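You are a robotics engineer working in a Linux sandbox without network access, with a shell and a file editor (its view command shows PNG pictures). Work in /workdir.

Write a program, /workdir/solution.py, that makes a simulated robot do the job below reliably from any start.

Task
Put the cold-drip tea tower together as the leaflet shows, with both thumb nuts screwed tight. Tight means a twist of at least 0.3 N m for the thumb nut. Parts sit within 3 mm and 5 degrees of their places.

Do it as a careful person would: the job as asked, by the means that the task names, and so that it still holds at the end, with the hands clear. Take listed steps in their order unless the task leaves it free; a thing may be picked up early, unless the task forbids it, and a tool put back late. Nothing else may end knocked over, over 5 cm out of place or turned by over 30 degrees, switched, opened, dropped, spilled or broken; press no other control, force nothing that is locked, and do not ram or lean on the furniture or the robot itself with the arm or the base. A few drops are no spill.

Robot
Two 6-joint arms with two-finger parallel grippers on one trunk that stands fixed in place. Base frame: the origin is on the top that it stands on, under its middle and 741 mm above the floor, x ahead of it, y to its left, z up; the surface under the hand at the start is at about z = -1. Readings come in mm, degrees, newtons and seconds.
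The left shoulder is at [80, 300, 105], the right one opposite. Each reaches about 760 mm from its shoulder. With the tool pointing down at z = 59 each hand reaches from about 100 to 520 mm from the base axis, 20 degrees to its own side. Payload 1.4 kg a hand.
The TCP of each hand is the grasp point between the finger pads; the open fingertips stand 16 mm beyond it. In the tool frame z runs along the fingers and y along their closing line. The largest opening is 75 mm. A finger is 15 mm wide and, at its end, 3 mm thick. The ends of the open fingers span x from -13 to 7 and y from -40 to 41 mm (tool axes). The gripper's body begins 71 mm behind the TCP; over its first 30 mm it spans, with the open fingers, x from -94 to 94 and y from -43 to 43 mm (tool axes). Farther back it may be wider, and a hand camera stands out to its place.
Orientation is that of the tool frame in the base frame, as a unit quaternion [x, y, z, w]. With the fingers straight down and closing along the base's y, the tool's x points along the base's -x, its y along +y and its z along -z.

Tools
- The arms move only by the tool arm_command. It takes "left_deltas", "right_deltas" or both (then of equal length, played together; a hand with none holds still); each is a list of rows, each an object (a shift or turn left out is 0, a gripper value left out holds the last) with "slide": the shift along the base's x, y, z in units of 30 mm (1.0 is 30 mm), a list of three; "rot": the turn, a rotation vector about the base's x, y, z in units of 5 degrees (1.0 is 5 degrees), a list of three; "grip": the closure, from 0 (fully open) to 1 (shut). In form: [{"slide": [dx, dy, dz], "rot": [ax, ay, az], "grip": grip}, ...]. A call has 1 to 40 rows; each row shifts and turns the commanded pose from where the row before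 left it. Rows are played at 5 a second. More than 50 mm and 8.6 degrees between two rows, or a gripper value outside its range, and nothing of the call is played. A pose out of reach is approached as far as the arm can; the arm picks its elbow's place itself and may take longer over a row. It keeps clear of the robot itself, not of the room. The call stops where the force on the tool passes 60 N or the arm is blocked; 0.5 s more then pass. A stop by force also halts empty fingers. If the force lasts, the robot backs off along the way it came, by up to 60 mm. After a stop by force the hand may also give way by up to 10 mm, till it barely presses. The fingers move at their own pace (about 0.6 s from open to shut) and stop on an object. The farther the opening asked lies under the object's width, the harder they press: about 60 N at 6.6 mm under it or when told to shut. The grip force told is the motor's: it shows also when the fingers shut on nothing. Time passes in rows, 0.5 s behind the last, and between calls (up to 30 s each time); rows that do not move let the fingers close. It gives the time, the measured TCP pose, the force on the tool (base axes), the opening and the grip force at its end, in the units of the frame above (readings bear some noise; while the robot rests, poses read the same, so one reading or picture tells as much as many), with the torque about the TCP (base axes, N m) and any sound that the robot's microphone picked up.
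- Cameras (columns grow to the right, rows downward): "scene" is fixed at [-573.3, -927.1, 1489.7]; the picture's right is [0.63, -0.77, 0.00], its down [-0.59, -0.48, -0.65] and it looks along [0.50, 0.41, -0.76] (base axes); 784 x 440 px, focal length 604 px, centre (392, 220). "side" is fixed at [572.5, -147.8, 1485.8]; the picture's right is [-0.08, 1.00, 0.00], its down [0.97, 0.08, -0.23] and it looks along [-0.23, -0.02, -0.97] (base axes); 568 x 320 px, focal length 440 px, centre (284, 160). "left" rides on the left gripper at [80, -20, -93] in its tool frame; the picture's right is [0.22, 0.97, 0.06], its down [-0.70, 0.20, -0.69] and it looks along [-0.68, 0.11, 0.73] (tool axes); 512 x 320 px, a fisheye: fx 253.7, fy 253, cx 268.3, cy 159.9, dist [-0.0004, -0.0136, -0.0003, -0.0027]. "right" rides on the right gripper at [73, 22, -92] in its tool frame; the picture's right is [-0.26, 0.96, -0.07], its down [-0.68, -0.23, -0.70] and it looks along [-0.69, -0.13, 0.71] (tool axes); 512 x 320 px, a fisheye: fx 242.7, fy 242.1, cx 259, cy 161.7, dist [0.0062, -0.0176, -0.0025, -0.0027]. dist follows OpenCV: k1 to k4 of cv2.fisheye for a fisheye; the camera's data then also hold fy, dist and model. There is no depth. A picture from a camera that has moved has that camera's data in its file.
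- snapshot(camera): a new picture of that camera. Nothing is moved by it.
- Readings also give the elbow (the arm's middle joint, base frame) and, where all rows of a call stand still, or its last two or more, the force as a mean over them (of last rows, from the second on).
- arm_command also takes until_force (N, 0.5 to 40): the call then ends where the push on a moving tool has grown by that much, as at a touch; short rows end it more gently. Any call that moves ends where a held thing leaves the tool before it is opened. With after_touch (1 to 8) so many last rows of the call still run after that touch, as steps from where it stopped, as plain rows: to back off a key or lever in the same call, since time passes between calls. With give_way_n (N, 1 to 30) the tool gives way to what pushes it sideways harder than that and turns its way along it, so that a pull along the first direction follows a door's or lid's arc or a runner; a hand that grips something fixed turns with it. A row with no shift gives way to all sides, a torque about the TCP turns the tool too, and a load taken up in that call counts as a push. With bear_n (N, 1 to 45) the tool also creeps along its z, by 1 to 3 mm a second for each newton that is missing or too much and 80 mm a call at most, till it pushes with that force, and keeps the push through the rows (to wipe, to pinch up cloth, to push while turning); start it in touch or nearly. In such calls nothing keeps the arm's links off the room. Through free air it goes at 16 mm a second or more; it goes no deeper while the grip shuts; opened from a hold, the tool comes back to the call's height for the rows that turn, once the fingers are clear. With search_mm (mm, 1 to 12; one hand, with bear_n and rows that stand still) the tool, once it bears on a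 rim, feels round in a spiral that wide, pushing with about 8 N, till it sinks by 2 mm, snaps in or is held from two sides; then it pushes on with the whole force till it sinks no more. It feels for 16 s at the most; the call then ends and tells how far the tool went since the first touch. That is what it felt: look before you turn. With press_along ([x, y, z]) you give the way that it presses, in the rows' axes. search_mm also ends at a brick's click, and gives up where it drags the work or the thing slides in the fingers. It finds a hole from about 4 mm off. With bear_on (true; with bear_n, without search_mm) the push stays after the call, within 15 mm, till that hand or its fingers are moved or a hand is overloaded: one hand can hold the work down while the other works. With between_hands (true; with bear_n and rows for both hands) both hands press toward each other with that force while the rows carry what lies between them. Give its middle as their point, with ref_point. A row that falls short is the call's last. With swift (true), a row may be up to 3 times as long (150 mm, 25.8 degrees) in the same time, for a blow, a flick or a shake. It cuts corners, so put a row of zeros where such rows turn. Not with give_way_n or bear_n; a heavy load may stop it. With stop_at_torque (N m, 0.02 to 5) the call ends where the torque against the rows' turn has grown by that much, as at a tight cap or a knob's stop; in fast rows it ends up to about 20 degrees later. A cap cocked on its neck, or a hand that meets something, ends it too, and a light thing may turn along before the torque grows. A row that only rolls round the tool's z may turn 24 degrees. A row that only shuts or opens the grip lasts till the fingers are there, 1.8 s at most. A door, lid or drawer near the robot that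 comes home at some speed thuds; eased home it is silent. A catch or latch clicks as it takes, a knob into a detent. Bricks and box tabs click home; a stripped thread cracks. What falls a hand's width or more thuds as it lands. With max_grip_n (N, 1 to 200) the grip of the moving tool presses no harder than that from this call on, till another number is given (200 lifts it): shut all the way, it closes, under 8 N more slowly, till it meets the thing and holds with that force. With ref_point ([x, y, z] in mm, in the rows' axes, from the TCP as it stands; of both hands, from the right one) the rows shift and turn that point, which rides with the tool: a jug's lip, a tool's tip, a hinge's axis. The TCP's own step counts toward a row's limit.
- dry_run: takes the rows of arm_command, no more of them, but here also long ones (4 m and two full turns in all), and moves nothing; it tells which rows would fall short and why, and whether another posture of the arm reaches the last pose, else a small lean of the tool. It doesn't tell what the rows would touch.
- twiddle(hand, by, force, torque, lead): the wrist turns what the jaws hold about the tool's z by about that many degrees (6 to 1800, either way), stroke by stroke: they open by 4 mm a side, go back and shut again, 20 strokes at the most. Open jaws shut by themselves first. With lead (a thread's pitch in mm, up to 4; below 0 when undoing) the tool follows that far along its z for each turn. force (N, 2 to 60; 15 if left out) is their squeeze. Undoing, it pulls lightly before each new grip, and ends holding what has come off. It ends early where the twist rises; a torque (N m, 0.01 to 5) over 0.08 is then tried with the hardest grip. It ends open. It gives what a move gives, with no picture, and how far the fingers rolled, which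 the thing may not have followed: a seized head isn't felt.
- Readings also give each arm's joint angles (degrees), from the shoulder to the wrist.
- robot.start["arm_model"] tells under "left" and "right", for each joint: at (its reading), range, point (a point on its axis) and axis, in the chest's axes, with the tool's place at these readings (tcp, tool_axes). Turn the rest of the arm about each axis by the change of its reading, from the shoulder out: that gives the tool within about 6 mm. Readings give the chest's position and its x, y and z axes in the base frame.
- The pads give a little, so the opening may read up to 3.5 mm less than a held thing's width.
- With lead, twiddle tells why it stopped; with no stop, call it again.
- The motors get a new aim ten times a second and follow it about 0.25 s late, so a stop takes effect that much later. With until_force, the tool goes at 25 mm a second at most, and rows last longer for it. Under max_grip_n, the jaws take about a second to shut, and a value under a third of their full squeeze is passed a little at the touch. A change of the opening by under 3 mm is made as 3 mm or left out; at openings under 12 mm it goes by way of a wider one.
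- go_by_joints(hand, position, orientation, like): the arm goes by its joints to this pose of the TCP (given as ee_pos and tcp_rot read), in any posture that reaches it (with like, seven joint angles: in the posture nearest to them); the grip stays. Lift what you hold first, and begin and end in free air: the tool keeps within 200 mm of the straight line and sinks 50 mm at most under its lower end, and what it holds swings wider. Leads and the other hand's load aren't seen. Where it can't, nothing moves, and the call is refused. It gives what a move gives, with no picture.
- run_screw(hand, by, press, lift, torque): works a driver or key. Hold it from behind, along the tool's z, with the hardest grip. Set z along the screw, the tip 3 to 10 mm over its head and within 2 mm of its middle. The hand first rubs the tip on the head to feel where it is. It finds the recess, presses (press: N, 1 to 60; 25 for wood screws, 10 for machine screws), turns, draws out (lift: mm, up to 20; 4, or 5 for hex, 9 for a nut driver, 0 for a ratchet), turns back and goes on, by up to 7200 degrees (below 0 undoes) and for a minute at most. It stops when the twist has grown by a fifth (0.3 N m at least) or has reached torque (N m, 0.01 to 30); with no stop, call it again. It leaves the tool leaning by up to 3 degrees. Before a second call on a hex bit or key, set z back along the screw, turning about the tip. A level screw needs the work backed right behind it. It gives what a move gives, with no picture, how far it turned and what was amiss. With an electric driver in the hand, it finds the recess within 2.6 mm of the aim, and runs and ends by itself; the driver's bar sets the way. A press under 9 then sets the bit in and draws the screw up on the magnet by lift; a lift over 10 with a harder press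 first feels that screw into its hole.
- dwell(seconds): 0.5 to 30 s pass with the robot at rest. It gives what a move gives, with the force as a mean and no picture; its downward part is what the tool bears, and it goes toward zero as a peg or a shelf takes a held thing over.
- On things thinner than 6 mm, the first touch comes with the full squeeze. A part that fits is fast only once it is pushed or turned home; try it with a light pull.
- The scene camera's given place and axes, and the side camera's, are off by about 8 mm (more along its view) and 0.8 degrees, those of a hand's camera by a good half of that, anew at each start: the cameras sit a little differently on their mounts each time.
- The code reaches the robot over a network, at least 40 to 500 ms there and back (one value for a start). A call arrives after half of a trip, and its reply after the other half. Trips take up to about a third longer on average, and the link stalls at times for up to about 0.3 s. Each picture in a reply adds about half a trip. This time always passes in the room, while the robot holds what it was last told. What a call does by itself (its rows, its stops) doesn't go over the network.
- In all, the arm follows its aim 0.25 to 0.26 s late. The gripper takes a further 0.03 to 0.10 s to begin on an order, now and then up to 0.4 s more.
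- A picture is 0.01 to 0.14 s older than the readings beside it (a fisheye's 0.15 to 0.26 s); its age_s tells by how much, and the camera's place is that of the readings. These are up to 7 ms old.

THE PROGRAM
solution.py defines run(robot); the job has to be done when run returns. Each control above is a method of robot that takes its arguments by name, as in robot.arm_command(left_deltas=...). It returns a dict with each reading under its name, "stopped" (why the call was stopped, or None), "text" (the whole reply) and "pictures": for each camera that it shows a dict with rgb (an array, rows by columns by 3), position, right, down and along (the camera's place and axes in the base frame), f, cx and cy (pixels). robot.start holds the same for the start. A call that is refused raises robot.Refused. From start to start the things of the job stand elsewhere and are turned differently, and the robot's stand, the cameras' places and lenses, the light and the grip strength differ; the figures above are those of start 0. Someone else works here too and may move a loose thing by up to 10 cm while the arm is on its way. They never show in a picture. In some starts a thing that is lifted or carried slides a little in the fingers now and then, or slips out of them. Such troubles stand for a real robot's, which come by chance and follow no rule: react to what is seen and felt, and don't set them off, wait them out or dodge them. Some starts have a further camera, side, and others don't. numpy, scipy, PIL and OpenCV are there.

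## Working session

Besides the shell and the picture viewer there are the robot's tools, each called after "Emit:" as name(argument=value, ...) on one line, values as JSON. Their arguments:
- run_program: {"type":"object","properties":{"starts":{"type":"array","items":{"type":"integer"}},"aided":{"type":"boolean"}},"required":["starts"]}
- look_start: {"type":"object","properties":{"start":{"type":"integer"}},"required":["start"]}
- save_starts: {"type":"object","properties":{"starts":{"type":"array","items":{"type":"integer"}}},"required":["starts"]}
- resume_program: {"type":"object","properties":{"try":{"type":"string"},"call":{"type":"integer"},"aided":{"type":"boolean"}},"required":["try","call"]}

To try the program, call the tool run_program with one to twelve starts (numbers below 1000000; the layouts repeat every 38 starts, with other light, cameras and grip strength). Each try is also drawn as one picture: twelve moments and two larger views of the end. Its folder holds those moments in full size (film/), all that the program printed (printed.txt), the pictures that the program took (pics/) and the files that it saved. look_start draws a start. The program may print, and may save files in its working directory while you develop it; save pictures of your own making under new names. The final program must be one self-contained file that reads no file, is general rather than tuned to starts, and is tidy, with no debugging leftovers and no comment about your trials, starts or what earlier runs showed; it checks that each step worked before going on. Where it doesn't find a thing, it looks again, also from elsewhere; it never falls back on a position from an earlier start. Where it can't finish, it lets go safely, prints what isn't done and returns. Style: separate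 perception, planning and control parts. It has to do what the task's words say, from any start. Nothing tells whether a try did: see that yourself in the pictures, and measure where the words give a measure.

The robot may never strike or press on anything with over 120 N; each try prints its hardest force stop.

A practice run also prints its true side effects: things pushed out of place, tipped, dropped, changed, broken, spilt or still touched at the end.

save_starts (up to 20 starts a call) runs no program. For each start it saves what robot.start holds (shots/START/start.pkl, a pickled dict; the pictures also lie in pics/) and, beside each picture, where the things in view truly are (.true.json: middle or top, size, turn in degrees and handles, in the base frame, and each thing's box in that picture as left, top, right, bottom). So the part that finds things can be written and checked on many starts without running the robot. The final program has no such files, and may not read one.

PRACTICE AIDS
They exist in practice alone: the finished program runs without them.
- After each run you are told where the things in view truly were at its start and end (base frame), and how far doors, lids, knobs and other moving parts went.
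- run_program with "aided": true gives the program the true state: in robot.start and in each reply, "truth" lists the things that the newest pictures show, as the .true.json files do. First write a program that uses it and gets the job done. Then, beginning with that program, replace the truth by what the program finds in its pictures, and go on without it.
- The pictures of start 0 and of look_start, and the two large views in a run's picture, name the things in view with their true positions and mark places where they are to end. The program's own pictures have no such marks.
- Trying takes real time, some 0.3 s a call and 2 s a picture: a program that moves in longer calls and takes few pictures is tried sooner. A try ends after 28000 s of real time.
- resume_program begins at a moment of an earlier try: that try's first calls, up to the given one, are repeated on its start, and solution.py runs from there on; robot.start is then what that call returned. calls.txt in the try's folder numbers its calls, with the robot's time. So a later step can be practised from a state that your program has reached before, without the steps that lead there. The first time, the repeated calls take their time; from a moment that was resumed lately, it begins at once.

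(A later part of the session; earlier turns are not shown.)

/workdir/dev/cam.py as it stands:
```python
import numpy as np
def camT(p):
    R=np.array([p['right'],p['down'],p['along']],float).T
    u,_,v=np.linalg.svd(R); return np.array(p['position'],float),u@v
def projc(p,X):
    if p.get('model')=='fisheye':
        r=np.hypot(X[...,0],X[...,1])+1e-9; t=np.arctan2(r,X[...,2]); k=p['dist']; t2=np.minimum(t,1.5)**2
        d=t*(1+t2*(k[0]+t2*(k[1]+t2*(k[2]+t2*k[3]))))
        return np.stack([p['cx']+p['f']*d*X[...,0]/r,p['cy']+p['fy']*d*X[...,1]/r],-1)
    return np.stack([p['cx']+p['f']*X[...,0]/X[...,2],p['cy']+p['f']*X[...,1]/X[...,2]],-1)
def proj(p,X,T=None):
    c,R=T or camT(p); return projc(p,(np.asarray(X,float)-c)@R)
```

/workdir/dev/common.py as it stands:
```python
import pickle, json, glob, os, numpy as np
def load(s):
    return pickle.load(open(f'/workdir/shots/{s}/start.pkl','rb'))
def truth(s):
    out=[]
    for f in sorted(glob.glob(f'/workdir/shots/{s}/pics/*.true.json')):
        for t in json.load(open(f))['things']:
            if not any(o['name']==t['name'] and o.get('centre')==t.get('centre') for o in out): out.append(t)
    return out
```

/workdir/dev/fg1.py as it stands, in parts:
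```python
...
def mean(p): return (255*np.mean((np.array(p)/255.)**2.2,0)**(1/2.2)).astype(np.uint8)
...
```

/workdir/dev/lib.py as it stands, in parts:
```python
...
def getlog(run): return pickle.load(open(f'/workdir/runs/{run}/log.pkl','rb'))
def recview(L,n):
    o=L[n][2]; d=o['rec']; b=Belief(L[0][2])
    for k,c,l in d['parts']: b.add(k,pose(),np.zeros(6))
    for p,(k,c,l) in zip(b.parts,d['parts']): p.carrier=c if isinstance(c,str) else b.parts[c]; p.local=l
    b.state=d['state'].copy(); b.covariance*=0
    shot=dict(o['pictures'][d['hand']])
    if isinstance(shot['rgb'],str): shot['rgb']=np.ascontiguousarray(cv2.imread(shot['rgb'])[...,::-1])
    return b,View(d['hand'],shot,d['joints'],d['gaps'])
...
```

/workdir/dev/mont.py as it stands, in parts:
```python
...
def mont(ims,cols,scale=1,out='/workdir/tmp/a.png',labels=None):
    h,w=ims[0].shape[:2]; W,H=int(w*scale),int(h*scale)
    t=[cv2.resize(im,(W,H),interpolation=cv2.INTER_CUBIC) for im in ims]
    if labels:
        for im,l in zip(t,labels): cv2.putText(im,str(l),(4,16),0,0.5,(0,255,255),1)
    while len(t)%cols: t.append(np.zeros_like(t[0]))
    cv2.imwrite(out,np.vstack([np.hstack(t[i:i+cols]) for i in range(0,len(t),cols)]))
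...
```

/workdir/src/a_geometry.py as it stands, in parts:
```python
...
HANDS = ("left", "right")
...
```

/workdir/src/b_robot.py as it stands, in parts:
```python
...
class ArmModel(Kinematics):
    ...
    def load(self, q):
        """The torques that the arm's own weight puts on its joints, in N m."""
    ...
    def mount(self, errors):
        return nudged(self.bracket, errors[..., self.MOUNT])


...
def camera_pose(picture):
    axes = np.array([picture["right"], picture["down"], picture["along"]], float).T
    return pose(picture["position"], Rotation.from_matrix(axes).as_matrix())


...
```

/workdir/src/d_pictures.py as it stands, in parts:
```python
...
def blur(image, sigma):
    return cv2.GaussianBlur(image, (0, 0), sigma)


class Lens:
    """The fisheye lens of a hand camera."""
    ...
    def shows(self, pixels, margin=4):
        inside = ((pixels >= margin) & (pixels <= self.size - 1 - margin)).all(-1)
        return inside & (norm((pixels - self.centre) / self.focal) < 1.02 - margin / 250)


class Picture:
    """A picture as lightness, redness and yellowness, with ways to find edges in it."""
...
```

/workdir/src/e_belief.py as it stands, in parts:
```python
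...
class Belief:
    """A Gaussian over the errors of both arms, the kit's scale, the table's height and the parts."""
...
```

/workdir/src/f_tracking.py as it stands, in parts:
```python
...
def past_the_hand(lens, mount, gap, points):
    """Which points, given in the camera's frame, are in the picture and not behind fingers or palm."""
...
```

```bash
cd /workdir; cat src/s_control.py src/t_job.py; cat dev/lib.py dev/aid.py
```

```text
# =============================================================================
# Control: moving the arms and taking pictures
# =============================================================================

class Blocked(Trouble):
    """An arm met something on its way."""


class Arm:
    """Moves one arm to true poses, making up for the lag of its soft joints."""

    LAG = np.array([0.1, 0.1, 0.08, 0.2, 0.25, 0.25]) * DEG
    MOST_ROWS = 40

    def __init__(self, robot, belief, hand):
        self.robot, self.belief, self.hand, self.model = robot, belief, hand, belief.models[hand]
        self.reply, self.command = robot.start, self.model.rest
        self.read_joints, self.slack, self.lag = self.model.rest_joints, 0.0, np.zeros(6)

    @property
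    def joints(self):
        return self.read_joints + self.slack * np.eye(6)[0]

    @property
    def tool(self):
        return self.belief.tool(self.hand, self.joints)

    @property
    def gap(self):
        return self.reply[self.hand + "_finger_gap"]

    def note(self, tool, passed=()):
        """Takes in a pose as read; the first joint, which bears no weight, trails within its play."""
        q = self.model.solve(tool)[0]
        for change in np.diff([self.read_joints[0], *passed, q[0]]):
            self.slack = np.clip(self.slack - change, -ArmModel.PLAY[0], ArmModel.PLAY[0])
        self.belief.arm_moved(self.hand, joint_distance(q, self.read_joints))
        self.read_joints = q

    def send(self, rows, passed=(), **options):
        """Plays rows and tells whether all of them ran."""
        self.reply = self.robot.arm_command(**{self.hand + "_deltas": rows}, **options)
        self.note(read_pose(self.reply, self.hand), passed)
        if self.reply["stopped"] or "out of reach" in self.reply["text"]:
            self.command, self.lag = read_pose(self.reply, self.hand), np.zeros(6)
            return False
        return True

    def play(self, joints, **options):
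        """Passes through postures, one a row, and tells whether it got to the last."""
        bias = self.model.solve(self.command)[0] - self.joints - self.lag
        bias, before, aims = np.clip(bias, -1.5 * DEG, 1.5 * DEG), self.joints, []
        for q in joints:
            self.lag = np.clip(self.lag + 0.7 * (q - before), -self.LAG, self.LAG)
            bias, before = bias * np.exp(-joint_distance(q, before) / 60), q
            aims.append(q + self.lag + bias)
        for first in range(0, len(aims), self.MOST_ROWS):
            rows = []
            for aim in self.model.tool(aims[first:first + self.MOST_ROWS]):
                step, self.command = step_between(self.command, aim), aim
                rows.append({"slide": (step[:3] / 30).tolist(), "rot": (step[3:] / (5 * DEG)).tolist()})
            if not self.send(rows, joints[first:first + self.MOST_ROWS - 1, 0], **options):
                return False
        return True

    def follow(self, path, pace):
        """Goes along a joint path, easing in and out at its corners."""
        joints = []
        for a, b in zip(path, path[1:]):
            for count in itertools.count(1 + int(joint_distance(a, b) / pace / 1.5)):
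                time_share = np.linspace(0, 1, count + 1)
                line = a + np.outer(time_share - 0.08 * np.sin(2 * np.pi * time_share), b - a)
                tools = self.model.tool(line)
                steps = np.array([step_between(*pair) for pair in zip(tools, tools[1:])])
                if norm(steps[:, :3]).max() < pace and norm(steps[:, 3:]).max() < 7.5 * DEG:
                    break
            joints += list(line[1:])
        if not self.play(np.array(joints)):
            raise Blocked(f"the {self.hand} arm was stopped on its way: {self.reply['stopped']}")

    def glide(self, goal, pace=5.0, **options):
        """Moves the tool in a straight line and tells whether it got there."""
        start = self.tool
        step = step_between(start, goal)
        count = 1 + int(max(norm(step[:3]), 100 * norm(step[3:])) / pace)
        return self.trace(nudged(start, np.outer(np.arange(1, count + 1) / count, step)), **options)

    def trace(self, tools, **options):
        joints, room = self.belief.joints_for(self.hand, tools)
        if room.min() < -2 * DEG:
            raise Trouble(f"a move is out of the {self.hand} arm's reach")
        return self.play(joints, **options)

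    def settle(self, goal, tolerance, point=PAD, tries=4):
        """Corrects the pose until a point of the tool reads within a tolerance of its goal."""
        for _ in range(tries):
            if norm(apply(self.tool, point) - apply(goal, point)) < tolerance:
                break
            self.glide(nudged(self.tool, 0.75 * step_between(self.tool, goal)))

    def open_to(self, gap):
        self.send([{"grip": float(np.clip(1 - gap / 75, 0, 1))}])

    def shut(self, squeeze):
        self.send([{"grip": 1.0}], max_grip_n=squeeze)


class Rig:
    """Both arms and their cameras, with all that is known about the scene."""

    SETTLING_TIME = 0.4

    def __init__(self, robot):
        self.robot, self.belief = robot, Belief(robot.start)
        self.tracker, self.terrain = Tracker(self.belief), None
        self.arms = {hand: Arm(robot, self.belief, hand) for hand in HANDS}
        self.finger_looks = dict.fromkeys(HANDS, 4)

    @property
    def joints(self):
        return {hand: arm.joints for hand, arm in self.arms.items()}

    def frame(self, part):
        return self.belief.frame(part, self.joints)

    def workspace(self, hand):
        return Workspace(self.belief, self.terrain, hand, self.joints)

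    def go(self, hand, goal):
        """Takes an arm, with what it holds, to a posture."""
        arm, load = self.arms[hand], None
        if joint_distance(arm.joints, goal) < 12:
            return
        for part in self.belief.parts:
            if part.carrier == hand:
                load = moved(self.belief.local(part), part.shape.body * self.belief.scale)
        path = self.workspace(hand).path(arm.joints, goal, arm.gap, load)
        if path is None:
            raise Trouble(f"no clear way for the {hand} arm")
        arm.follow(path, 45 if load is None else 32)

    def reach(self, hand, tool):
        q, room = self.belief.joints_for(hand, tool)
        if room < -1 * DEG:
            raise Trouble(f"a pose is out of the {hand} arm's reach")
        self.go(hand, q)

    def look(self, hand, unsure=()):
        """Takes a picture and brings the belief up to date with it."""
        time.sleep(self.SETTLING_TIME)
        arm, shot = self.arms[hand], self.robot.snapshot(camera=hand)["pictures"][hand]
        arm.note(camera_pose(shot) @ inverse(arm.model.bracket))
        view = View(hand, shot, self.joints, {name: each.gap for name, each in self.arms.items()})
        if self.finger_looks[hand]:
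            self.tracker.fit(view, [FINGERS])
            self.finger_looks[hand] -= int(view.match(FINGERS).seen)
        self.tracker.update(view, unsure)
        return view


# =============================================================================
# The job
# =============================================================================

GRASPED = np.array([0.8, 0.5, 0.8, 0.7 * DEG, 2 * DEG, 0.7 * DEG])
CREPT = np.array([0.2, 0.05, 0.2, 0.1 * DEG, 0.4 * DEG, 0.1 * DEG])
SEATED = np.array([0.8, 0.8, 1.5, 1 * DEG, 1 * DEG, 0.5 * DEG])


class Job:
    def __init__(self, rig):
        self.rig, self.belief = rig, rig.belief

    @property
    def base(self):
        return self.belief.of_kind("base")[0]

    def seat(self, step):
        return self.rig.frame(self.base) @ pose(np.array([step.x, 0, step.z]) * self.belief.scale)

    def choose(self, step):
        parts = [part for part in self.belief.of_kind(step.kind) if part.carrier == TABLE]
        joints = {hand: parked(hand) for hand in HANDS}
        plans = [(plan_transfer(Workspace(self.belief, self.rig.terrain, hand, joints), part, self.seat(step),
                                (step.entry - step.z) * self.belief.scale), part)
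                 for hand in HANDS for part in parts]
        plan, part = min(plans, key=lambda entry: entry[0].cost)
        if not np.isfinite(plan.cost):
            raise Trouble("no plan")
        return plan, part

    def pick(self, part, plan):
        rig, belief, hand = self.rig, self.belief, plan.hand
        arm, held = rig.arms[hand], inverse(rig.frame(part)) @ plan.grasp
        rig.go(other_hand(hand), parked(other_hand(hand)))
        arm.open_to(opening(part.kind, belief.scale, 20))
        rig.reach(hand, backed(plan.grasp, STAND_OFF))
        for distance in (25, 0):
            belief.loosen(part, on_table(1, 0.5 * DEG))
            if not rig.look(hand, [part]).match(part).seen:
                raise Trouble(f"the {part.kind} is not where it was")
            arm.glide(backed(rig.frame(part) @ held, distance), until_force=20)
        rig.look(hand)
        arm.settle(rig.frame(part) @ held, 0.8)
        arm.shut(HANDLES[part.kind].squeeze)
        frame = rig.frame(part)
        across = arm.tool[:3, 1]
        frame = shifted(frame, across * ((arm.tool - frame @ held)[:3, 3] @ across))
        belief.put(part, hand, frame, np.zeros(6), rig.joints)
        belief.loosen(part, GRASPED * (3 if part.kind == "shelf" else 1), PAD)
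        arm.glide(shifted(arm.tool, LIFT * EZ))
        rig.look(hand)

    def place(self, part, plan, step):
        rig, belief, hand = self.rig, self.belief, plan.hand
        arm, spin = rig.arms[hand], upright((0, 0, 0), np.pi * (plan.goal[:3, 0] @ self.seat(step)[:3, 0] < 0))
        drop = (step.entry - step.z) * belief.scale

        def tool_at(height):
            return tool_for(part, belief.local(part), shifted(self.seat(step) @ spin, height * EZ), plan.release[:3, :3])

        def misfit():
            points = np.outer([-ROD_X, ROD_X] if part.kind == "shelf" else [0], EX) * belief.scale
            return apply(inverse(self.seat(step) @ spin) @ rig.frame(part), points) - points

        rig.reach(hand, tool_at(drop + HOVER))
        for attempt in range(6):
            belief.loosen(part, CREPT, PAD)
            rig.look(hand)
            if attempt and norm(misfit()[:, :2]).max() < step.tolerance:
                break
            arm.glide(tool_at(drop + 3), 2)
            arm.settle(tool_at(drop + 3), step.tolerance, belief.local(part)[:3, 3])
        for height in [h for h in np.arange(drop - 8, 3, -40)] + [-1]:
            arm.glide(tool_at(height), 2 if height > drop - 20 else 4, until_force=20)
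            belief.loosen(part, CREPT, PAD)
            rig.look(hand)
        arm.open_to(opening(part.kind, belief.scale, 14))
        belief.put(part, self.base, self.seat(step) @ spin, SEATED)
        belief.loosen(self.base, on_table(0.3, 0.2 * DEG))
        self.leave(hand)
        rig.look(hand, [part])

    def leave(self, hand):
        arm, space = self.rig.arms[hand], self.rig.workspace(hand)
        tools = np.array([[shifted(arm.tool, share * way) for share in (0.4, 1)] for way in ways_out(arm.tool)])
        q, room = self.belief.joints_for(hand, tools)
        margins = space.margins(q.reshape(-1, 6), arm.gap).min(1).reshape(room.shape)
        arm.glide(tools[np.argmax(np.minimum(margins, 15).sum(1) - 100 * (room.min(1) < 0)), 1])
import os; os.environ['OPENBLAS_NUM_THREADS']='1'
import glob as _g
for _f in sorted(_g.glob('/workdir/src/*.py'))+['/workdir/dev/aid.py']: exec(compile(open(_f).read(),_f,'exec'))
import pickle,json,glob,os,sys,time
from common import load,truth
from cam import camT,proj,projc
from mont import mont
np.set_printoptions(precision=2,suppress=True,linewidth=200)
rpose=read_pose
def getlog(run): return pickle.load(open(f'/workdir/runs/{run}/log.pkl','rb'))
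def recview(L,n):
    o=L[n][2]; d=o['rec']; b=Belief(L[0][2])
    for k,c,l in d['parts']: b.add(k,pose(),np.zeros(6))
    for p,(k,c,l) in zip(b.parts,d['parts']): p.carrier=c if isinstance(c,str) else b.parts[c]; p.local=l
    b.state=d['state'].copy(); b.covariance*=0
    shot=dict(o['pictures'][d['hand']])
    if isinstance(shot['rgb'],str): shot['rgb']=np.ascontiguousarray(cv2.imread(shot['rgb'])[...,::-1])
    return b,View(d['hand'],shot,d['joints'],d['gaps'])
def profile(b,v,part,R,z0,z1,k=12):
    F,s=v.poses(b,[part])[part]; eye=inverse(F)[:3,3]; side=unit(np.cross(EZ,eye))
    x,z=np.meshgrid(np.arange(-R,R,1/k),np.arange(z1,z0,-1/k)); P=x[...,None]*side+z[...,None]*EZ
    u=v.lens.project(apply(F,P.reshape(-1,3)*s)).reshape(x.shape+(2,)).astype(np.float32)
    im=cv2.remap(np.clip(255*(v.picture.rgb[...,::-1]/255.)**.7,0,255).astype(np.uint8),u,None,cv2.INTER_CUBIC)
    pts=part.shape.outline(eye/s)[0]; n=unit(eye*[1,1,0]); e=eye/s; t=(-e@n)/((pts-e)@n); q=e+t[:,None]*(pts-e)
    for p in q: cv2.circle(im,(int((p@side+R)*k),int((z1-p[2])*k)),1,(255,0,255),-1)
    for zz in range(int(np.ceil(z0/5)*5),int(z1),5): cv2.line(im,(0,int((z1-zz)*k)),(8,int((z1-zz)*k)),(0,255,255)); cv2.putText(im,str(zz),(10,int((z1-zz)*k)+4),0,.35,(0,255,255))
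    return im
def world(st):
    s0=load(st); T=truth(st); b=Belief(s0); s=tscale(T); b.state[60]=s; b.state[61]=tlevel(T,s)
    for k,F in tobjs(T,s): b.add(k,F,on_table(1))
    return s0,T,b,TruthTerrain(T)
KIND={'marble tower base':'base','glass carafe':'carafe','walnut shelf':'shelf','short glass beaker':'short beaker','tall glass beaker':'tall beaker','leaf press':'press','walnut lid':'lid','brass sleeve':'sleeve','thumb nut':'nut','peg board':'board'}
def tscale(T):
    a=b=0
    for t in T:
        if t['name']=='marble tower base': a+=sum(t['size']);b+=568
        if t['name']=='walnut shelf': a+=sum(t['size']);b+=270
    return a/b
def tlevel(T,s): return np.mean([t['centre'][2]-SHAPES[KIND[t['name']]].height*s/2 for t in T if t['name'] in KIND and 'sleeve' not in t['name']])
def tobjs(T,s):
    z=tlevel(T,s)
    return [(KIND[t['name']],upright((*t['centre'][:2],z+10*s*('sleeve' in t['name'])),(t['yaw']+90*('peg' in t['name']))*DEG)) for t in T if t['name'] in KIND]
def overlay(view,belief,sc=2,label=''):
    im=cv2.resize(np.clip(255*(view.picture.rgb[...,::-1]/255.)**.7,0,255).astype(np.uint8),None,fx=sc,fy=sc,interpolation=cv2.INTER_CUBIC)
    E={**(view.edges(belief,belief.parts) if belief.parts else {}),**view.edges(belief,[FINGERS])}
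    for th,t in traces_of(view,belief,E).items():
        m=view.match(th); u=np.round((t.pixels[view.lens.shows(t.pixels)]+.5)*sc-.5).astype(int); col=(255,0,255) if m.seen else (0,0,255) if th!=FINGERS else (255,255,0); im[u[:,1],u[:,0]]=col
        if m.length and len(u): cv2.putText(im,'%d'%(100*m.share),(int(u[:,0].max())+2,int(u[:,1].mean())),0,.4,(0,255,255))
    cv2.putText(im,label,(4,im.shape[0]-8),0,.6,(0,255,255))
    return im
class TruthTerrain:
    def __init__(s,T): s.b=[(inverse(upright(t['centre'],t['yaw']*DEG)),np.array(t['size'])/2) for t in T if t['name'] not in KIND]+[(pose((-900,0,0)),np.array([100,2000,2000]))]
    def distance(s,p):
        best=np.full(len(p),999.)
        for B,h in s.b:
            o=np.abs(apply(B,p))-h; best=np.minimum(best,corner_distance(corner_distance(o[:,0],o[:,1]),o[:,2]))
        return best
```

```bash
cd /workdir; cat dev/h3.py dev/e3.py dev/e4.py dev/e5.py dev/p2.py dev/n.sh
```

```text
import pickle,os,traceback
np.set_printoptions(precision=1,suppress=True,linewidth=200,floatmode='fixed')
NOTES=[]
def say(*a): open('notes.txt','a').write(' '.join(str(x) for x in a)+'\n')
class Spy:
    def __init__(s,r): s.r=r; s.start=r.start; s.Refused=r.Refused; s.log=[('start',{},r.start)]; s.last=r.start; s.truth=r.start.get('truth',[])
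    def __getattr__(s,name):
        def f(**k):
            o=getattr(s.r,name)(**k); c=dict(o); c['pictures']={}
            if name=='snapshot':
                os.makedirs('rgb',exist_ok=True); h=k['camera']; cv2.imwrite('rgb/%04d.png'%len(s.log),o['pictures'][h]['rgb'][...,::-1]); c['pictures'][h]={**o['pictures'][h],'rgb':os.path.abspath('rgb/%04d.png'%len(s.log))}
            s.log.append((name,k,c)); s.truth=o.get('truth',s.truth)
            if 'time' in o: s.last=o
            if o.get('stopped') or 'out of reach' in o['text'] or 'sound' in o['text'] or 'heard' in o['text']: say('  !!',len(s.log)-1,name,o.get('stopped'),[l for l in o['text'].split('\n') if not l.startswith(('left','right','chest','time'))])
            return o
        return f
def tcmp(rig,part):
    F=rig.frame(part); c=apply(F,(0,0,part.shape.height*rig.belief.scale/2)); T=[t for t in rig.robot.truth if KIND.get(t['name'])==part.kind]
    if not T: return ''
    t=min(T,key=lambda t:norm(np.array(t['centre'])-c)); return 'err%s%s'%(c-t['centre'],' tilt%s'%t['tilt'] if t.get('tilt') else '')
_look=Rig.look
def look(s,hand,*a,**k):
    v=_look(s,hand,*a,**k); n=len(s.robot.log)-1; b=s.belief; os.makedirs('ov',exist_ok=True)
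    cv2.imwrite('ov/%04d.jpg'%n,overlay(v,b,label='%d %s'%(n,hand)),[1,92])
    txt=''; B=b.of_kind('base'); s.robot.log[-1][2]['rec']=dict(hand=hand,joints=v.joints,gaps=v.gaps,state=b.state.copy(),parts=[(p.kind,p.carrier if isinstance(p.carrier,str) else b.parts.index(p.carrier),p.local) for p in b.parts])
    for p in b.parts:
        if p.carrier in HANDS or (a and p in a[0]):
            R=inverse(s.frame(B[0]))@s.frame(p) if B else pose(); m=v.match(p)
            txt+=' | %s %d%%/%d in base %s lean %.1f %s'%(p.kind,100*m.share,m.length,R[:3,3]/b.scale,lean_of(R)/DEG,tcmp(s,p))
    if B and v.match(B[0]).length: txt+=' | base %d%% %s'%(100*v.match(B[0]).share,tcmp(s,B[0]))
    say('  look',n,hand[0],'t%.0f gap%.1f'%(s.robot.last['time'],s.arms[hand].gap),np.array(s.arms[hand].reply[hand+'_wrist_force']),txt)
    return v
Rig.look=look
_send=Arm.send
def send(s,*a,**k):
    c=s.command; r=_send(s,*a,**k); s.robot.log[-1][2].update(cmd=c,lag=s.lag); return r
Arm.send=send
def checkpoint(rig,tag):
    r=rig.robot; b=rig.belief
    d=dict(n=len(r.log)-1,state=b.state,cov=b.covariance,models={h:m.__dict__ for h,m in b.models.items()},parts=[(p.kind,p.carrier if isinstance(p.carrier,str) else b.parts.index(p.carrier),p.local) for p in b.parts],
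           arms={h:{k:getattr(a,k) for k in('command','read_joints','slack','lag')} for h,a in rig.arms.items()},terrain=rig.terrain.__dict__,tclass=type(rig.terrain).__name__)
    pickle.dump(d,open('ck_%s.pkl'%tag,'wb')); say('CHECKPOINT',tag,d['n'])
def restore(rig,d):
    b=rig.belief
    for k,c,l in d['parts']: b.add(k,pose(),np.zeros(6))
    for p,(k,c,l) in zip(b.parts,d['parts']): p.carrier=c if isinstance(c,str) else b.parts[c]; p.local=l
    b.state,b.covariance=d['state'],d['cov']; rig.finger_looks=dict.fromkeys(HANDS,0)
    for h in HANDS: b.models[h].__dict__.update(d['models'][h]); rig.arms[h].__dict__.update(d['arms'][h])
    c=globals()[d['tclass']]; rig.terrain=c.__new__(c); rig.terrain.__dict__.update(d['terrain'])
def resume(robot,run,tag):
    d=pickle.load(open('/workdir/runs/%s/ck_%s.pkl'%(run,tag),'rb')); L=pickle.load(open('/workdir/runs/%s/log.pkl'%run,'rb'))[:d['n']+1]
    robot.start=L[0][2]; robot.log=L; rig=Rig(robot); restore(rig,d)
    robot.last=[o for _,_,o in L if 'left_ee_pos' in o][-1]; robot.truth=[o.get('truth',[]) for _,_,o in L][-1]
    for h in HANDS: rig.arms[h].reply=robot.last
    return rig
def aided_start(rig,n=8):
    b=rig.belief; T=rig.robot.truth; s=tscale(T); rig.terrain=Terrain(); rng=np.random.default_rng(0); views=[]; lens={}
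    for h in HANDS:
        v=View(h,rig.robot.start['pictures'][h],rig.joints,dict(left=75,right=75)); lens[h]=v.lens; rig.tracker.fit(v,[FINGERS]); a=rig.arms[h]
        a.trace(rising(b,h,a.joints),until_force=25); rig.go(h,parked(h))
    S=grid((30,-690),(660,720),45).reshape(-1,3)
    for phase in (0,1):
        for h in HANDS:
            for i in range(5):
                q,g=next_viewpoint(rig.workspace(h),lens[h],rig.arms[h],S[S[:,1]*(1 if h=='left' else -1)>-200+150*phase],[v for v in views if v.hand==h],rng); rig.go(h,q); views.append(rig.look(h))
            rig.go(h,parked(h))
        if phase: break
        for k,F in tobjs(T,s): b.add(k,shifted(F,(0,0,b.level-tlevel(T,s))),on_table(3,2*DEG))
        for v in sorted(views,key=lambda v:-sum(t.weights.sum() for t in traces_of(v,b,v.edges(b,b.parts)).values())):
            b.arm_moved(v.hand,500); rig.tracker.update(v); say('  survey',v.hand[0],' '.join('%s%d'%(getattr(k,'kind','F')[:3],100*m.share) for k,m in v.matches.items()))
        rig.terrain=TruthTerrain(T); S=S[rig.terrain.distance(S+[0,0,20])>0]; ys=[t['centre'][1] for t in T if t['name'] in KIND]; S=S[(S[:,1]>min(ys)-150)&(S[:,1]<max(ys)+150)]
        rig.terrain.b+=[(pose(),np.array([2000,2000,105])),(pose((-650,-max(ys)-500,0)),np.array([500,400,290])),(pose((-650,-min(ys)+500,0)),np.array([500,400,290]))]
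    say('scale',b.scale,s,'level',b.level,tlevel(T,s)); rig.terrain=TruthTerrain(T)
def refresh(rig):
    b=rig.belief; T=rig.robot.truth
    for t in T:
        if t['name'] in KIND and t['centre'][2]<60:
            ps=b.of_kind(KIND[t['name']]); d=[norm(rig.frame(p)[:2,3]-t['centre'][:2]) for p in ps]
            if min(d)>8:
                p=max([p for p in ps if p.carrier==TABLE],key=lambda p:min(norm(rig.frame(p)[:2,3]-u['centre'][:2]) for u in T if u['name']==t['name'])); say('moved',p.kind,d)
                b.put(p,TABLE,upright((*t['centre'][:2],rig.frame(p)[2,3]),t['yaw']*DEG),on_table(2,DEG))
def run(robot):
    spy=Spy(robot); t0=time.time()
    try: main(spy)
    except Exception: say(traceback.format_exc()); print(traceback.format_exc()[-600:])
    finally:
        pickle.dump(spy.log,open('log.pkl','wb')); say('real',time.time()-t0)
def main(robot):
    rig=Rig(robot); aided_start(rig); job=Job(rig)
    for i,step in enumerate(STEPS):
        checkpoint(rig,str(i))
        for k in range(3):
            refresh(rig); plan,part=job.choose(step); say(step.name,plan.hand,'tilt %.0f cost %.1f'%(-np.arcsin(plan.grasp[2,0])/DEG,plan.cost))
            try: job.pick(part,plan); break
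            except Trouble as e: say(e)
        job.place(part,plan,step)
    for h in HANDS: rig.go(h,parked(h))
def main(robot):
    rig=resume(robot,'009_start1','6'); job=Job(rig); b=rig.belief
    step=STEPS[6]; plan,part=job.choose(step); job.pick(part,plan); job.place(part,plan,step); checkpoint(rig,'7')
    step=STEPS[7]; plan,part=job.choose(step); say(step.name,plan.hand,'tilt %.0f cost %.1f'%(-np.arcsin(plan.grasp[2,0])/DEG,plan.cost)); job.pick(part,plan)
    hand=plan.hand; arm=rig.arms[hand]
    def tool_at(h): return tool_for(part,b.local(part),shifted(job.seat(step),h*EZ),plan.release[:3,:3])
    rig.reach(hand,tool_at(14))
    for attempt in range(6):
        b.loosen(part,CREPT,PAD); rig.look(hand)
        if attempt and norm((inverse(job.seat(step))@rig.frame(part))[:2,3])<.6: break
        arm.glide(tool_at(7),2); arm.settle(tool_at(7),.6,b.local(part)[:3,3])
    checkpoint(rig,'nut')
    for h in (3,1,-1,-3,-5,-7,-9):
        arm.glide(tool_at(h),2); b.loosen(part,CREPT,PAD); rig.look(hand); say(h,[t for t in robot.truth if t['name']=='thumb nut'])
        if (inverse(job.seat(step))@rig.frame(part))[2,3]>h+3: break
    checkpoint(rig,'nut2')
def tn(robot): 
    t=max([t for t in robot.truth if t['name']=='thumb nut'],key=lambda t:t['centre'][2]); bb=[t for t in robot.truth if 'base' in t['name']]
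    return 'nut %s yaw %s tilt %s'%(t['centre'],t['yaw'],t['tilt'])+(' base %s %s'%(bb[0]['centre'],bb[0]['yaw']) if bb else '')
def main(robot):
    rig=resume(robot,'012_start1','t9'); job=Job(rig); b=rig.belief
    step=STEPS[7]; hand='left'; arm=rig.arms[hand]; part=[p for p in b.of_kind('nut') if p.carrier==job.base][0]
    F=rig.frame(part); sp=rig.workspace(hand); H=np.arange(-180,180,2.5)*DEG; tilt=45*DEG
    T=np.array([hold(apply(F,(0,0,4)),h,tilt) for h in H]); H=H[np.isfinite(sp.strain(T,40))&(b.joints_for(hand,T)[1]>2*DEG)][::-1]
    def tools(n): return np.array([hold(apply(rig.frame(part),(0,0,4)),h,tilt) for h in np.linspace(H[0],H[-1],n)])
    def rep(c): say('   ',np.array(arm.reply[hand+'_wrist_force']),100*np.array(arm.reply[hand+'_moment']),step_between(arm.tool,c)/[1,1,1,DEG,DEG,DEG],'%.1f'%(yaw_of(arm.tool)/DEG),tn(robot))
    T=tools(39); rep(T[0])
    for dz in (-2,-2,-2,-2,-2,2,2,2,2,2):
        arm.send([dict(slide=[0,0,dz/30])]); rep(T[0])
    for c in np.array_split(T,8):
        arm.trace(c,bear_n=12,press_along=[0,0,-1],stop_at_torque=.6); arm.command=read_pose(arm.reply,hand); rep(c[-1]); say([l for l in arm.reply['text'].split('\n') if not l.startswith(('left','right','chest','time'))])
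    arm.open_to(40); rep(c[-1]); b.loosen(part,np.array([0,0,1,0,0,0])); b.loosen(job.base,on_table(1,.5*DEG)); rig.look(hand,[part])
from lib import *
import collections
S=collections.defaultdict(list)
for st in range(38):
    T=truth(st); s=tscale(T)
    for t in T:
        if t['name'] in KIND: S[t['name']].append(np.array(t['size'])/s)
for k,v in S.items(): print(k,np.mean(v,0),np.std(v,0))
def rng_(ok):
    t=np.round(TILTS[ok]/DEG).astype(int); return ' '.join('%d..%d'%(g[0],g[-1]) for g in np.split(t,np.flatnonzero(np.diff(t)>5)+1) if len(g)) or '-'
for st in map(int,sys.argv[1:]):
    s0=load(st); T=truth(st); b=Belief(s0); s=tscale(T); b.state[60]=s; b.state[61]=tlevel(T,s)
    for k,F in tobjs(T,s): b.add(k,F,on_table(1))
    ter=TruthTerrain(T); J={h:parked(h) for h in HANDS}; base=b.of_kind('base')[0]; print(st,'s %.2f'%s,b.frame(base)[:2,3],round(yaw_of(b.frame(base))/DEG))
    for step in STEPS:
        ps=[p for p in b.of_kind(step.kind) if p.carrier==TABLE]
        if not ps: continue
        goal=b.frame(base)@pose(np.array([step.x,0,step.z])*s); drop=(step.entry-step.z)*s
        pl=[(plan_transfer(Workspace(b,ter,h,J),p,goal,drop),p) for h in HANDS for p in ps]; P,p=min(pl,key=lambda e:e[0].cost)
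        if not np.isfinite(P.cost):
            tools,_,spins=holds(p.kind,s); line='   %s at %s'%(step.name,b.frame(p)[:2,3])
            for h in HANDS:
                sp=Workspace(b,ter,h,J); f=lambda c: rng_(np.isfinite(c).any(1).reshape(-1,len(TILTS)).any(0))
                line+=' | %s pick %s place %s'%(h,f(pick_strain(sp,p,b.frame(p)@spins@tools[:,None])),f(place_strain(sp,p,goal,drop,goal@spins@tools[:,None])))
            print(line)
        b.put(p,base,goal,np.zeros(6))
#!/bin/bash
# n.sh RUN FROM TO
awk -v a=$2 -v b=$3 '/^  look|^  !!/{n=$2} n>=a && n<=b' /workdir/runs/$1/notes.txt | grep -v "^  survey\|CHECKPOINT\|^  File\|^    \|^Trace" | sed 's/in base//; s/  */ /g' | cut -c1-${4:-170}
```

```bash
cd /workdir/dev; cat mont.py common.py; cat > sv.py <<'E'
from lib import *
run=sys.argv[1]; L=getlog(run); N=[i for i,e in enumerate(L) if 'rec' in e[2]][:20]; print(N)
a,b=int(sys.argv[2]),int(sys.argv[3])
ims=[cv2.imread(f'/workdir/runs/{run}/rgb/%04d.png'%n) for n in N[a:b]]
while len(ims)%3: ims.append(0*ims[0])
cv2.imwrite('/workdir/tmp/a.png',np.vstack([np.hstack(ims[i:i+3]) for i in range(0,len(ims),3)]))
E
python sv.py 017_start7 0 12; ls /workdir/runs | tail -20; df -h /workdir | tail -1
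```

```text
import sys,cv2,numpy as np
def mont(ims,cols,scale=1,out='/workdir/tmp/a.png',labels=None):
    h,w=ims[0].shape[:2]; W,H=int(w*scale),int(h*scale)
    t=[cv2.resize(im,(W,H),interpolation=cv2.INTER_CUBIC) for im in ims]
    if labels:
        for im,l in zip(t,labels): cv2.putText(im,str(l),(4,16),0,0.5,(0,255,255),1)
    while len(t)%cols: t.append(np.zeros_like(t[0]))
    cv2.imwrite(out,np.vstack([np.hstack(t[i:i+cols]) for i in range(0,len(t),cols)]))
if __name__=='__main__':
    mont([cv2.imread(f) for f in sys.argv[3:]],int(sys.argv[1]),float(sys.argv[2]),labels=[f.split('/')[-1] for f in sys.argv[3:]])
import pickle, json, glob, os, numpy as np
def load(s):
    return pickle.load(open(f'/workdir/shots/{s}/start.pkl','rb'))
def truth(s):
    out=[]
    for f in sorted(glob.glob(f'/workdir/shots/{s}/pics/*.true.json')):
        for t in json.load(open(f))['things']:
            if not any(o['name']==t['name'] and o.get('centre')==t.get('centre') for o in out): out.append(t)
    return out
[6, 8, 11, 14, 16, 19, 21, 24, 26, 28, 31, 33, 36, 38, 41, 44, 46, 49, 52, 54]
008_start5
009_start1
009_start15
010_start1
011_start1
012_start1
013_start1
014_start1
015_start1
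016_start1
017_start11
017_start12
017_start13
017_start14
017_start16
017_start18
017_start3
017_start7
018_start13
019_start13
/dev/vda        252G  3.1G   79G   4% /
```

View /workdir/tmp/a.png

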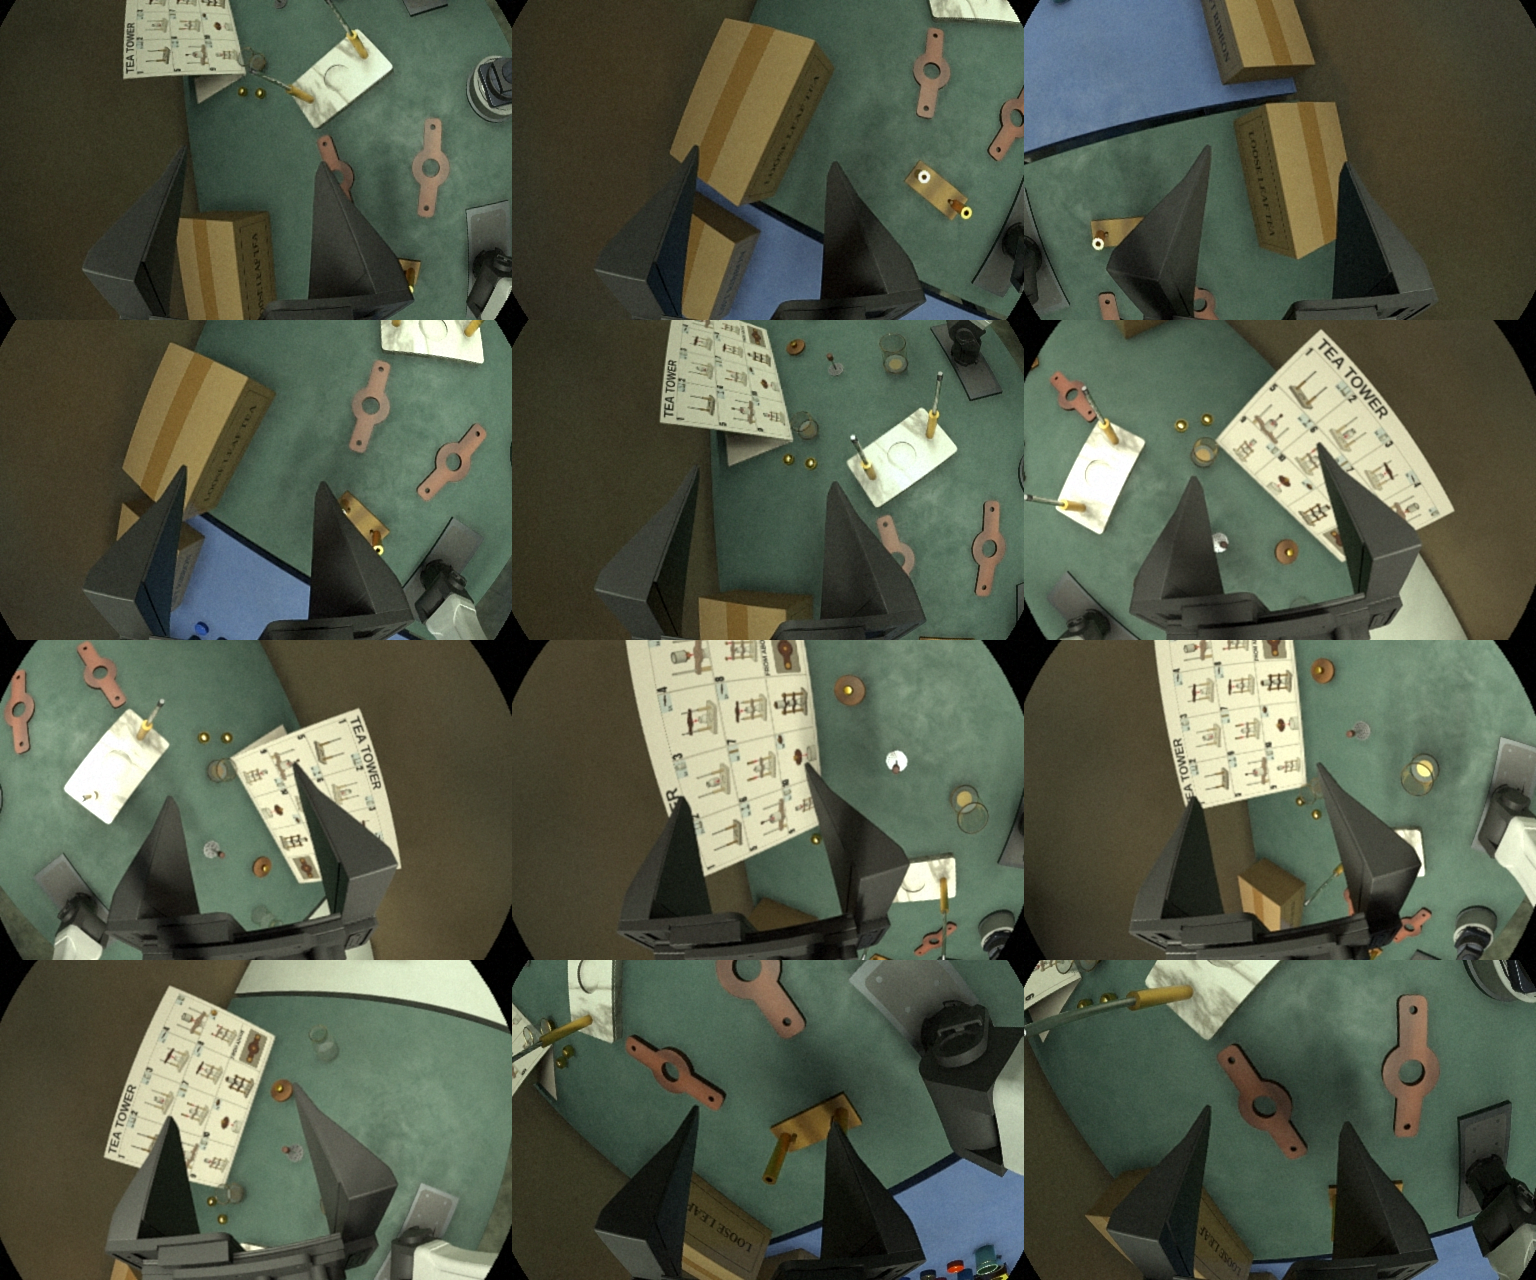

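```bash
cd /workdir/dev; cat > g0.py <<'E'
from lib import *
MIX=Picture.MIX
def chroma(rgb): return np.log(blur(rgb/np.float32(255),1.0)+0.02)@MIX.T
for st in range(0,38):
    s0=load(st); out=[]
    for h in HANDS:
        c=chroma(s0['pictures'][h]['rgb'])[:200,100:400].reshape(-1,3)
        m=(c[:,1]<-0.2)&(c[:,2]>-0.35)
        out.append('%.2f %s sd %s'%(m.mean(),np.median(c[m],0),c[m].std(0)[1:]))
    print(st,*out,sep=' | ')
E
python g0.py
```

```text
0 | 0.61 [-0.88 -0.25  0.08] sd [0.03 0.02] | 0.73 [-1.04 -0.29  0.1 ] sd [0.03 0.01]
1 | 0.32 [-0.91 -0.22  0.2 ] sd [0.02 0.01] | 0.74 [-0.88 -0.29  0.17] sd [0.04 0.01]
2 | 0.62 [-1.   -0.23  0.16] sd [0.03 0.03] | 0.91 [-0.94 -0.36 -0.  ] sd [0.05 0.02]
3 | 0.94 [-0.94 -0.3   0.09] sd [0.05 0.02] | 0.67 [-1.   -0.32  0.05] sd [0.03 0.01]
4 | 0.69 [-1.09 -0.26  0.09] sd [0.03 0.03] | 0.01 [-1.06 -0.21  0.22] sd [0.01 0.01]
5 | 0.72 [-0.86 -0.26  0.14] sd [0.03 0.04] | 0.39 [-0.88 -0.23  0.1 ] sd [0.02 0.01]
6 | 0.69 [-0.99 -0.42  0.23] sd [0.05 0.02] | 0.75 [-0.94 -0.3   0.16] sd [0.05 0.01]
7 | 0.87 [-1.16 -0.44  0.07] sd [0.05 0.04] | 0.79 [-0.94 -0.38  0.09] sd [0.04 0.03]
8 | 0.50 [-1.34 -0.23  0.08] sd [0.03 0.03] | 0.33 [-1.21 -0.22  0.16] sd [0.02 0.01]
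9 | 0.83 [-0.63 -0.3   0.15] sd [0.03 0.02] | 0.00 [nan nan nan] sd [nan nan]
10 | 0.25 [-1.29 -0.22  0.2 ] sd [0.04 0.07] | 0.65 [-1.22 -0.26  0.2 ] sd [0.04 0.02]
11 | 0.76 [-1.   -0.37  0.26] sd [0.05 0.02] | 0.60 [-0.98 -0.25  0.21] sd [0.04 0.02]
12 | 0.88 [-1.61 -0.45  0.16] sd [0.07 0.03] | 0.80 [-1.29 -0.38  0.22] sd [0.05 0.02]
13 | 0.73 [-1.38 -0.28  0.21] sd [0.04 0.02] | 0.79 [-1.06 -0.33  0.22] sd [0.05 0.01]
14 | 0.65 [-0.94 -0.28  0.08] sd [0.04 0.01] | 0.46 [-0.92 -0.26  0.1 ] sd [0.02 0.02]
15 | 0.18 [-1.06 -0.22  0.11] sd [0.02 0.05] | 0.08 [-1.01 -0.21  0.13] sd [0.02 0.01]
16 | 0.02 [-1.08 -0.21  0.16] sd [0.01 0.07] | 0.06 [-1.07 -0.21  0.12] sd [0.01 0.02]
17 | 0.73 [-1.17 -0.32  0.13] sd [0.04 0.03] | 0.87 [-1.14 -0.45  0.09] sd [0.07 0.03]
18 | 0.75 [-1.31 -0.32  0.21] sd [0.06 0.02] | 0.75 [-1.22 -0.27  0.3 ] sd [0.04 0.01]
19 | 0.05 [-1.33 -0.22  0.23] sd [0.02 0.02] | 0.61 [-1.06 -0.29  0.13] sd [0.04 0.01]
20 | 0.79 [-1.2  -0.34  0.16] sd [0.05 0.03] | 0.58 [-1.38 -0.31  0.26] sd [0.04 0.02]
21 | 0.78 [-1.23 -0.45  0.17] sd [0.06 0.04] | 0.85 [-1.15 -0.3   0.14] sd [0.04 0.01]
22 | 0.57 [-1.11 -0.29  0.1 ] sd [0.04 0.04] | 0.35 [-1.04 -0.24  0.31] sd [0.03 0.02]
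23 | 0.67 [-1.15 -0.29  0.17] sd [0.03 0.02] | 0.24 [-1.35 -0.22  0.13] sd [0.02 0.01]
24 | 0.87 [-1.07 -0.39  0.1 ] sd [0.04 0.03] | 0.46 [-1.15 -0.23  0.14] sd [0.03 0.01]
25 | 0.01 [-0.96 -0.24 -0.33] sd [0.04 0.09] | 0.85 [-0.71 -0.3   0.03] sd [0.04 0.01]
26 | 0.90 [-0.89 -0.37  0.2 ] sd [0.04 0.03] | 0.64 [-0.91 -0.27  0.14] sd [0.04 0.01]
27 | 0.61 [-0.95 -0.27  0.25] sd [0.05 0.05] | 0.59 [-0.97 -0.37  0.28] sd [0.05 0.02]
28 | 0.61 [-1.04 -0.24  0.17] sd [0.03 0.02] | 0.79 [-1.03 -0.46  0.15] sd [0.08 0.03]
29 | 0.67 [-1.2  -0.28  0.19] sd [0.06 0.11] | 0.00 [nan nan nan] sd [nan nan]
30 | 0.81 [-1.24 -0.57 -0.02] sd [0.09 0.07] | 0.85 [-1.02 -0.38  0.09] sd [0.05 0.01]
31 | 0.90 [-0.98 -0.25  0.21] sd [0.03 0.02] | 0.14 [-1.2  -0.21  0.25] sd [0.01 0.02]
32 | 0.79 [-1.05 -0.43  0.06] sd [0.05 0.02] | 0.66 [-1.31 -0.41  0.05] sd [0.06 0.02]
33 | 0.69 [-1.13 -0.26  0.19] sd [0.04 0.02] | 0.00 [-1.05 -0.2   0.25] sd [0.   0.01]
34 | 0.41 [-0.96 -0.23  0.19] sd [0.02 0.01] | 0.46 [-0.74 -0.23  0.08] sd [0.02 0.01]
35 | 0.07 [-1.04 -0.21  0.19] sd [0.01 0.02] | 0.41 [-0.88 -0.22  0.11] sd [0.02 0.01]
36 | 0.63 [-1.18 -0.3   0.13] sd [0.05 0.02] | 0.69 [-1.08 -0.27  0.17] sd [0.04 0.01]
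37 | 0.31 [-0.95 -0.23  0.15] sd [0.02 0.04] | 0.78 [-0.87 -0.42  0.15] sd [0.05 0.02]
numpy/_core/fromnumeric.py:3860: RuntimeWarning: Mean of empty slice.
  return _methods._mean(a, axis=axis, dtype=dtype,
numpy/_core/_methods.py:136: RuntimeWarning: invalid value encountered in divide
  ret = um.true_divide(
numpy/_core/_methods.py:222: RuntimeWarning: Degrees of freedom <= 0 for slice
  ret = _var(a, axis=axis, dtype=dtype, out=out, ddof=ddof,
numpy/_core/_methods.py:180: RuntimeWarning: invalid value encountered in divide
  arrmean = um.true_divide(arrmean, div, out=arrmean,
numpy/_core/_methods.py:211: RuntimeWarning: invalid value encountered in divide
  ret = um.true_divide(
```

```bash
cd /workdir/dev; cat > g0.py <<'E'
from lib import *
MIX=Picture.MIX
def chroma(rgb): return np.log(blur(rgb/np.float32(255),1.0)+0.02)@MIX.T
R=[];ims=[]
for st in range(0,38):
    s0=load(st); out=[]; b=Belief(s0)
    for h in HANDS:
        p=s0['pictures'][h]; lens=Lens(p); c=chroma(p['rgb']); U=np.dstack(np.meshgrid(np.arange(512),np.arange(320))).astype(float)
        rays=lens.rays(U); free=past_the_hand(lens,b.mount(h),75,rays*100); hand=ndimage.binary_erosion(~free&lens.shows(U),iterations=12)
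        C=camera_pose(p); d=rays@C[:3,:3].T; P=C[:3,3]-d*(C[2,3]/d[...,2:]); ok=free&(d[...,2]<0)&(P[...,0]>150)&(P[...,0]<600)&(abs(P[...,1])<500)
        t=np.median(c[ok],0); f=np.median(c[hand&(c[...,0]>np.median(c[hand][:,0]))],0); R.append(np.r_[t,f,t-f,1.48*np.median(abs(c[ok]-t),0)])
        if (st,h) in ((9,'right'),(29,'right'),(25,'left'),(30,'left'),(16,'left'),(33,'right')): ims.append(p['rgb'][...,::-1]); print(st,h,R[-1])
R=np.array(R); print(np.percentile(R,[0,5,50,95,100],axis=0)); mont(ims,3,.9)
E
python g0.py
```

```text
9 right [-1.28 -0.05  0.19 -1.79  0.27  0.21  0.5  -0.32 -0.03  0.15  0.05  0.01]
16 left [-0.99 -0.13  0.17 -1.56  0.25  0.2   0.57 -0.38 -0.02  0.18  0.05  0.02]
25 left [-0.9  -0.07  0.16 -1.28  0.25  0.25  0.38 -0.32 -0.08  0.16  0.06  0.01]
29 right [-1.05 -0.03  0.2  -1.69  0.24  0.22  0.64 -0.27 -0.01  0.18  0.06  0.02]
30 left [-1.18 -0.54 -0.01 -2.08 -0.2  -0.    0.9  -0.34 -0.01  0.36  0.14  0.04]
33 right [-0.94 -0.08  0.23 -1.25  0.24  0.19  0.31 -0.32  0.05  0.11  0.04  0.02]
[[-1.54 -0.54 -0.01 -2.16 -0.2  -0.   -0.23 -0.51 -0.15  0.09  0.03  0.01]
 [-1.29 -0.44  0.05 -2.01 -0.07  0.06  0.25 -0.46 -0.09  0.11  0.04  0.01]
 [-1.02 -0.26  0.16 -1.54  0.09  0.17  0.52 -0.37 -0.01  0.16  0.06  0.02]
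 [-0.78 -0.09  0.27 -1.27  0.26  0.27  0.98 -0.26  0.08  0.28  0.13  0.03]
 [-0.6  -0.03  0.31 -0.59  0.3   0.3   1.1  -0.21  0.11  0.52  0.14  0.04]]
```

View /workdir/tmp/a.png

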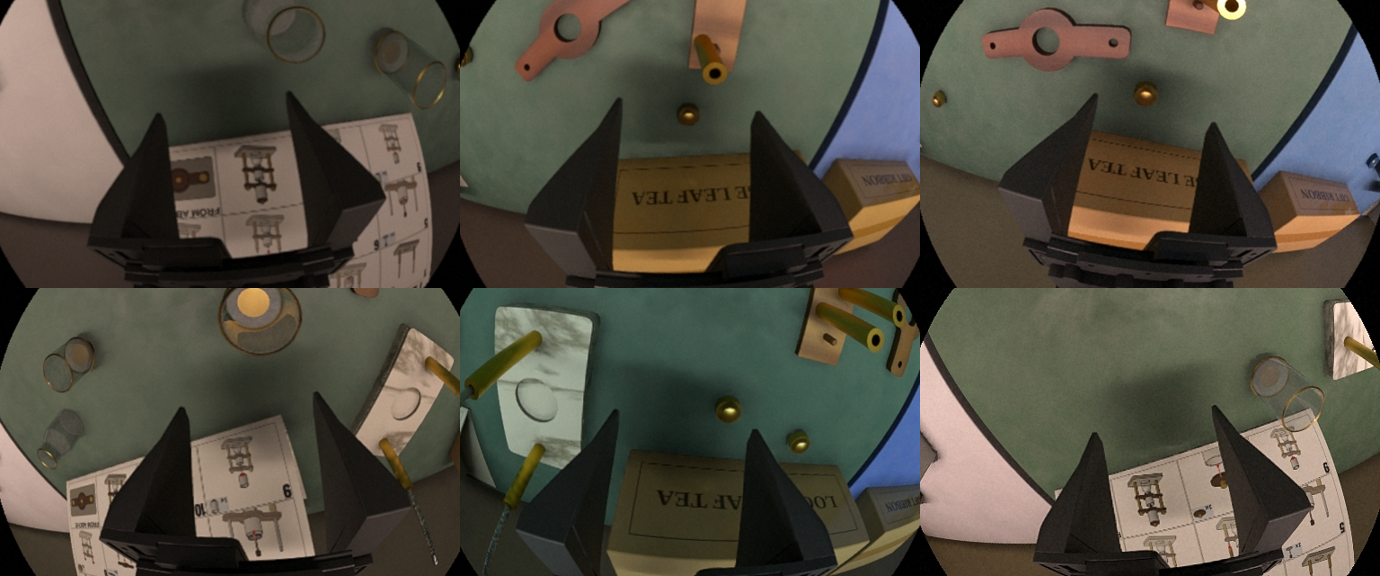

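```bash
cd /workdir/dev; cat > g1.py <<'E'
from lib import *
MIX=Picture.MIX
def green(rgb,hand):
    c=np.log(blur(rgb/np.float32(255),1.0)+0.02)@MIX.T
    grey=np.median(c[hand&(c[...,0]>np.median(c[hand][:,0]))],0); d=c-grey
    return np.clip((-d[...,1]-1.5*np.maximum(np.abs(d[...,2])-0.12,0)-0.08)/0.14,0,1),-d[...,1]
run=sys.argv[1]; L=getlog(run); N=[i for i,e in enumerate(L) if 'rec' in e[2]][:20]; ims=[]
for n in [N[i] for i in (0,1,3,5,7,8)]:
    b,v=recview(L,n); U=np.dstack(np.meshgrid(np.arange(512),np.arange(320))).astype(float); lens=v.lens
    free=past_the_hand(lens,b.mount(v.hand),75,lens.rays(U)*100); hand=ndimage.binary_erosion(~free&lens.shows(U),iterations=12)
    g,d=green(v.picture.rgb,hand); ims+=[v.picture.rgb[...,::-1],np.dstack([np.uint8(255*g)]*3)]
mont(ims,4,.75)
E
python g1.py 017_start16
```

```text
(no output)
```

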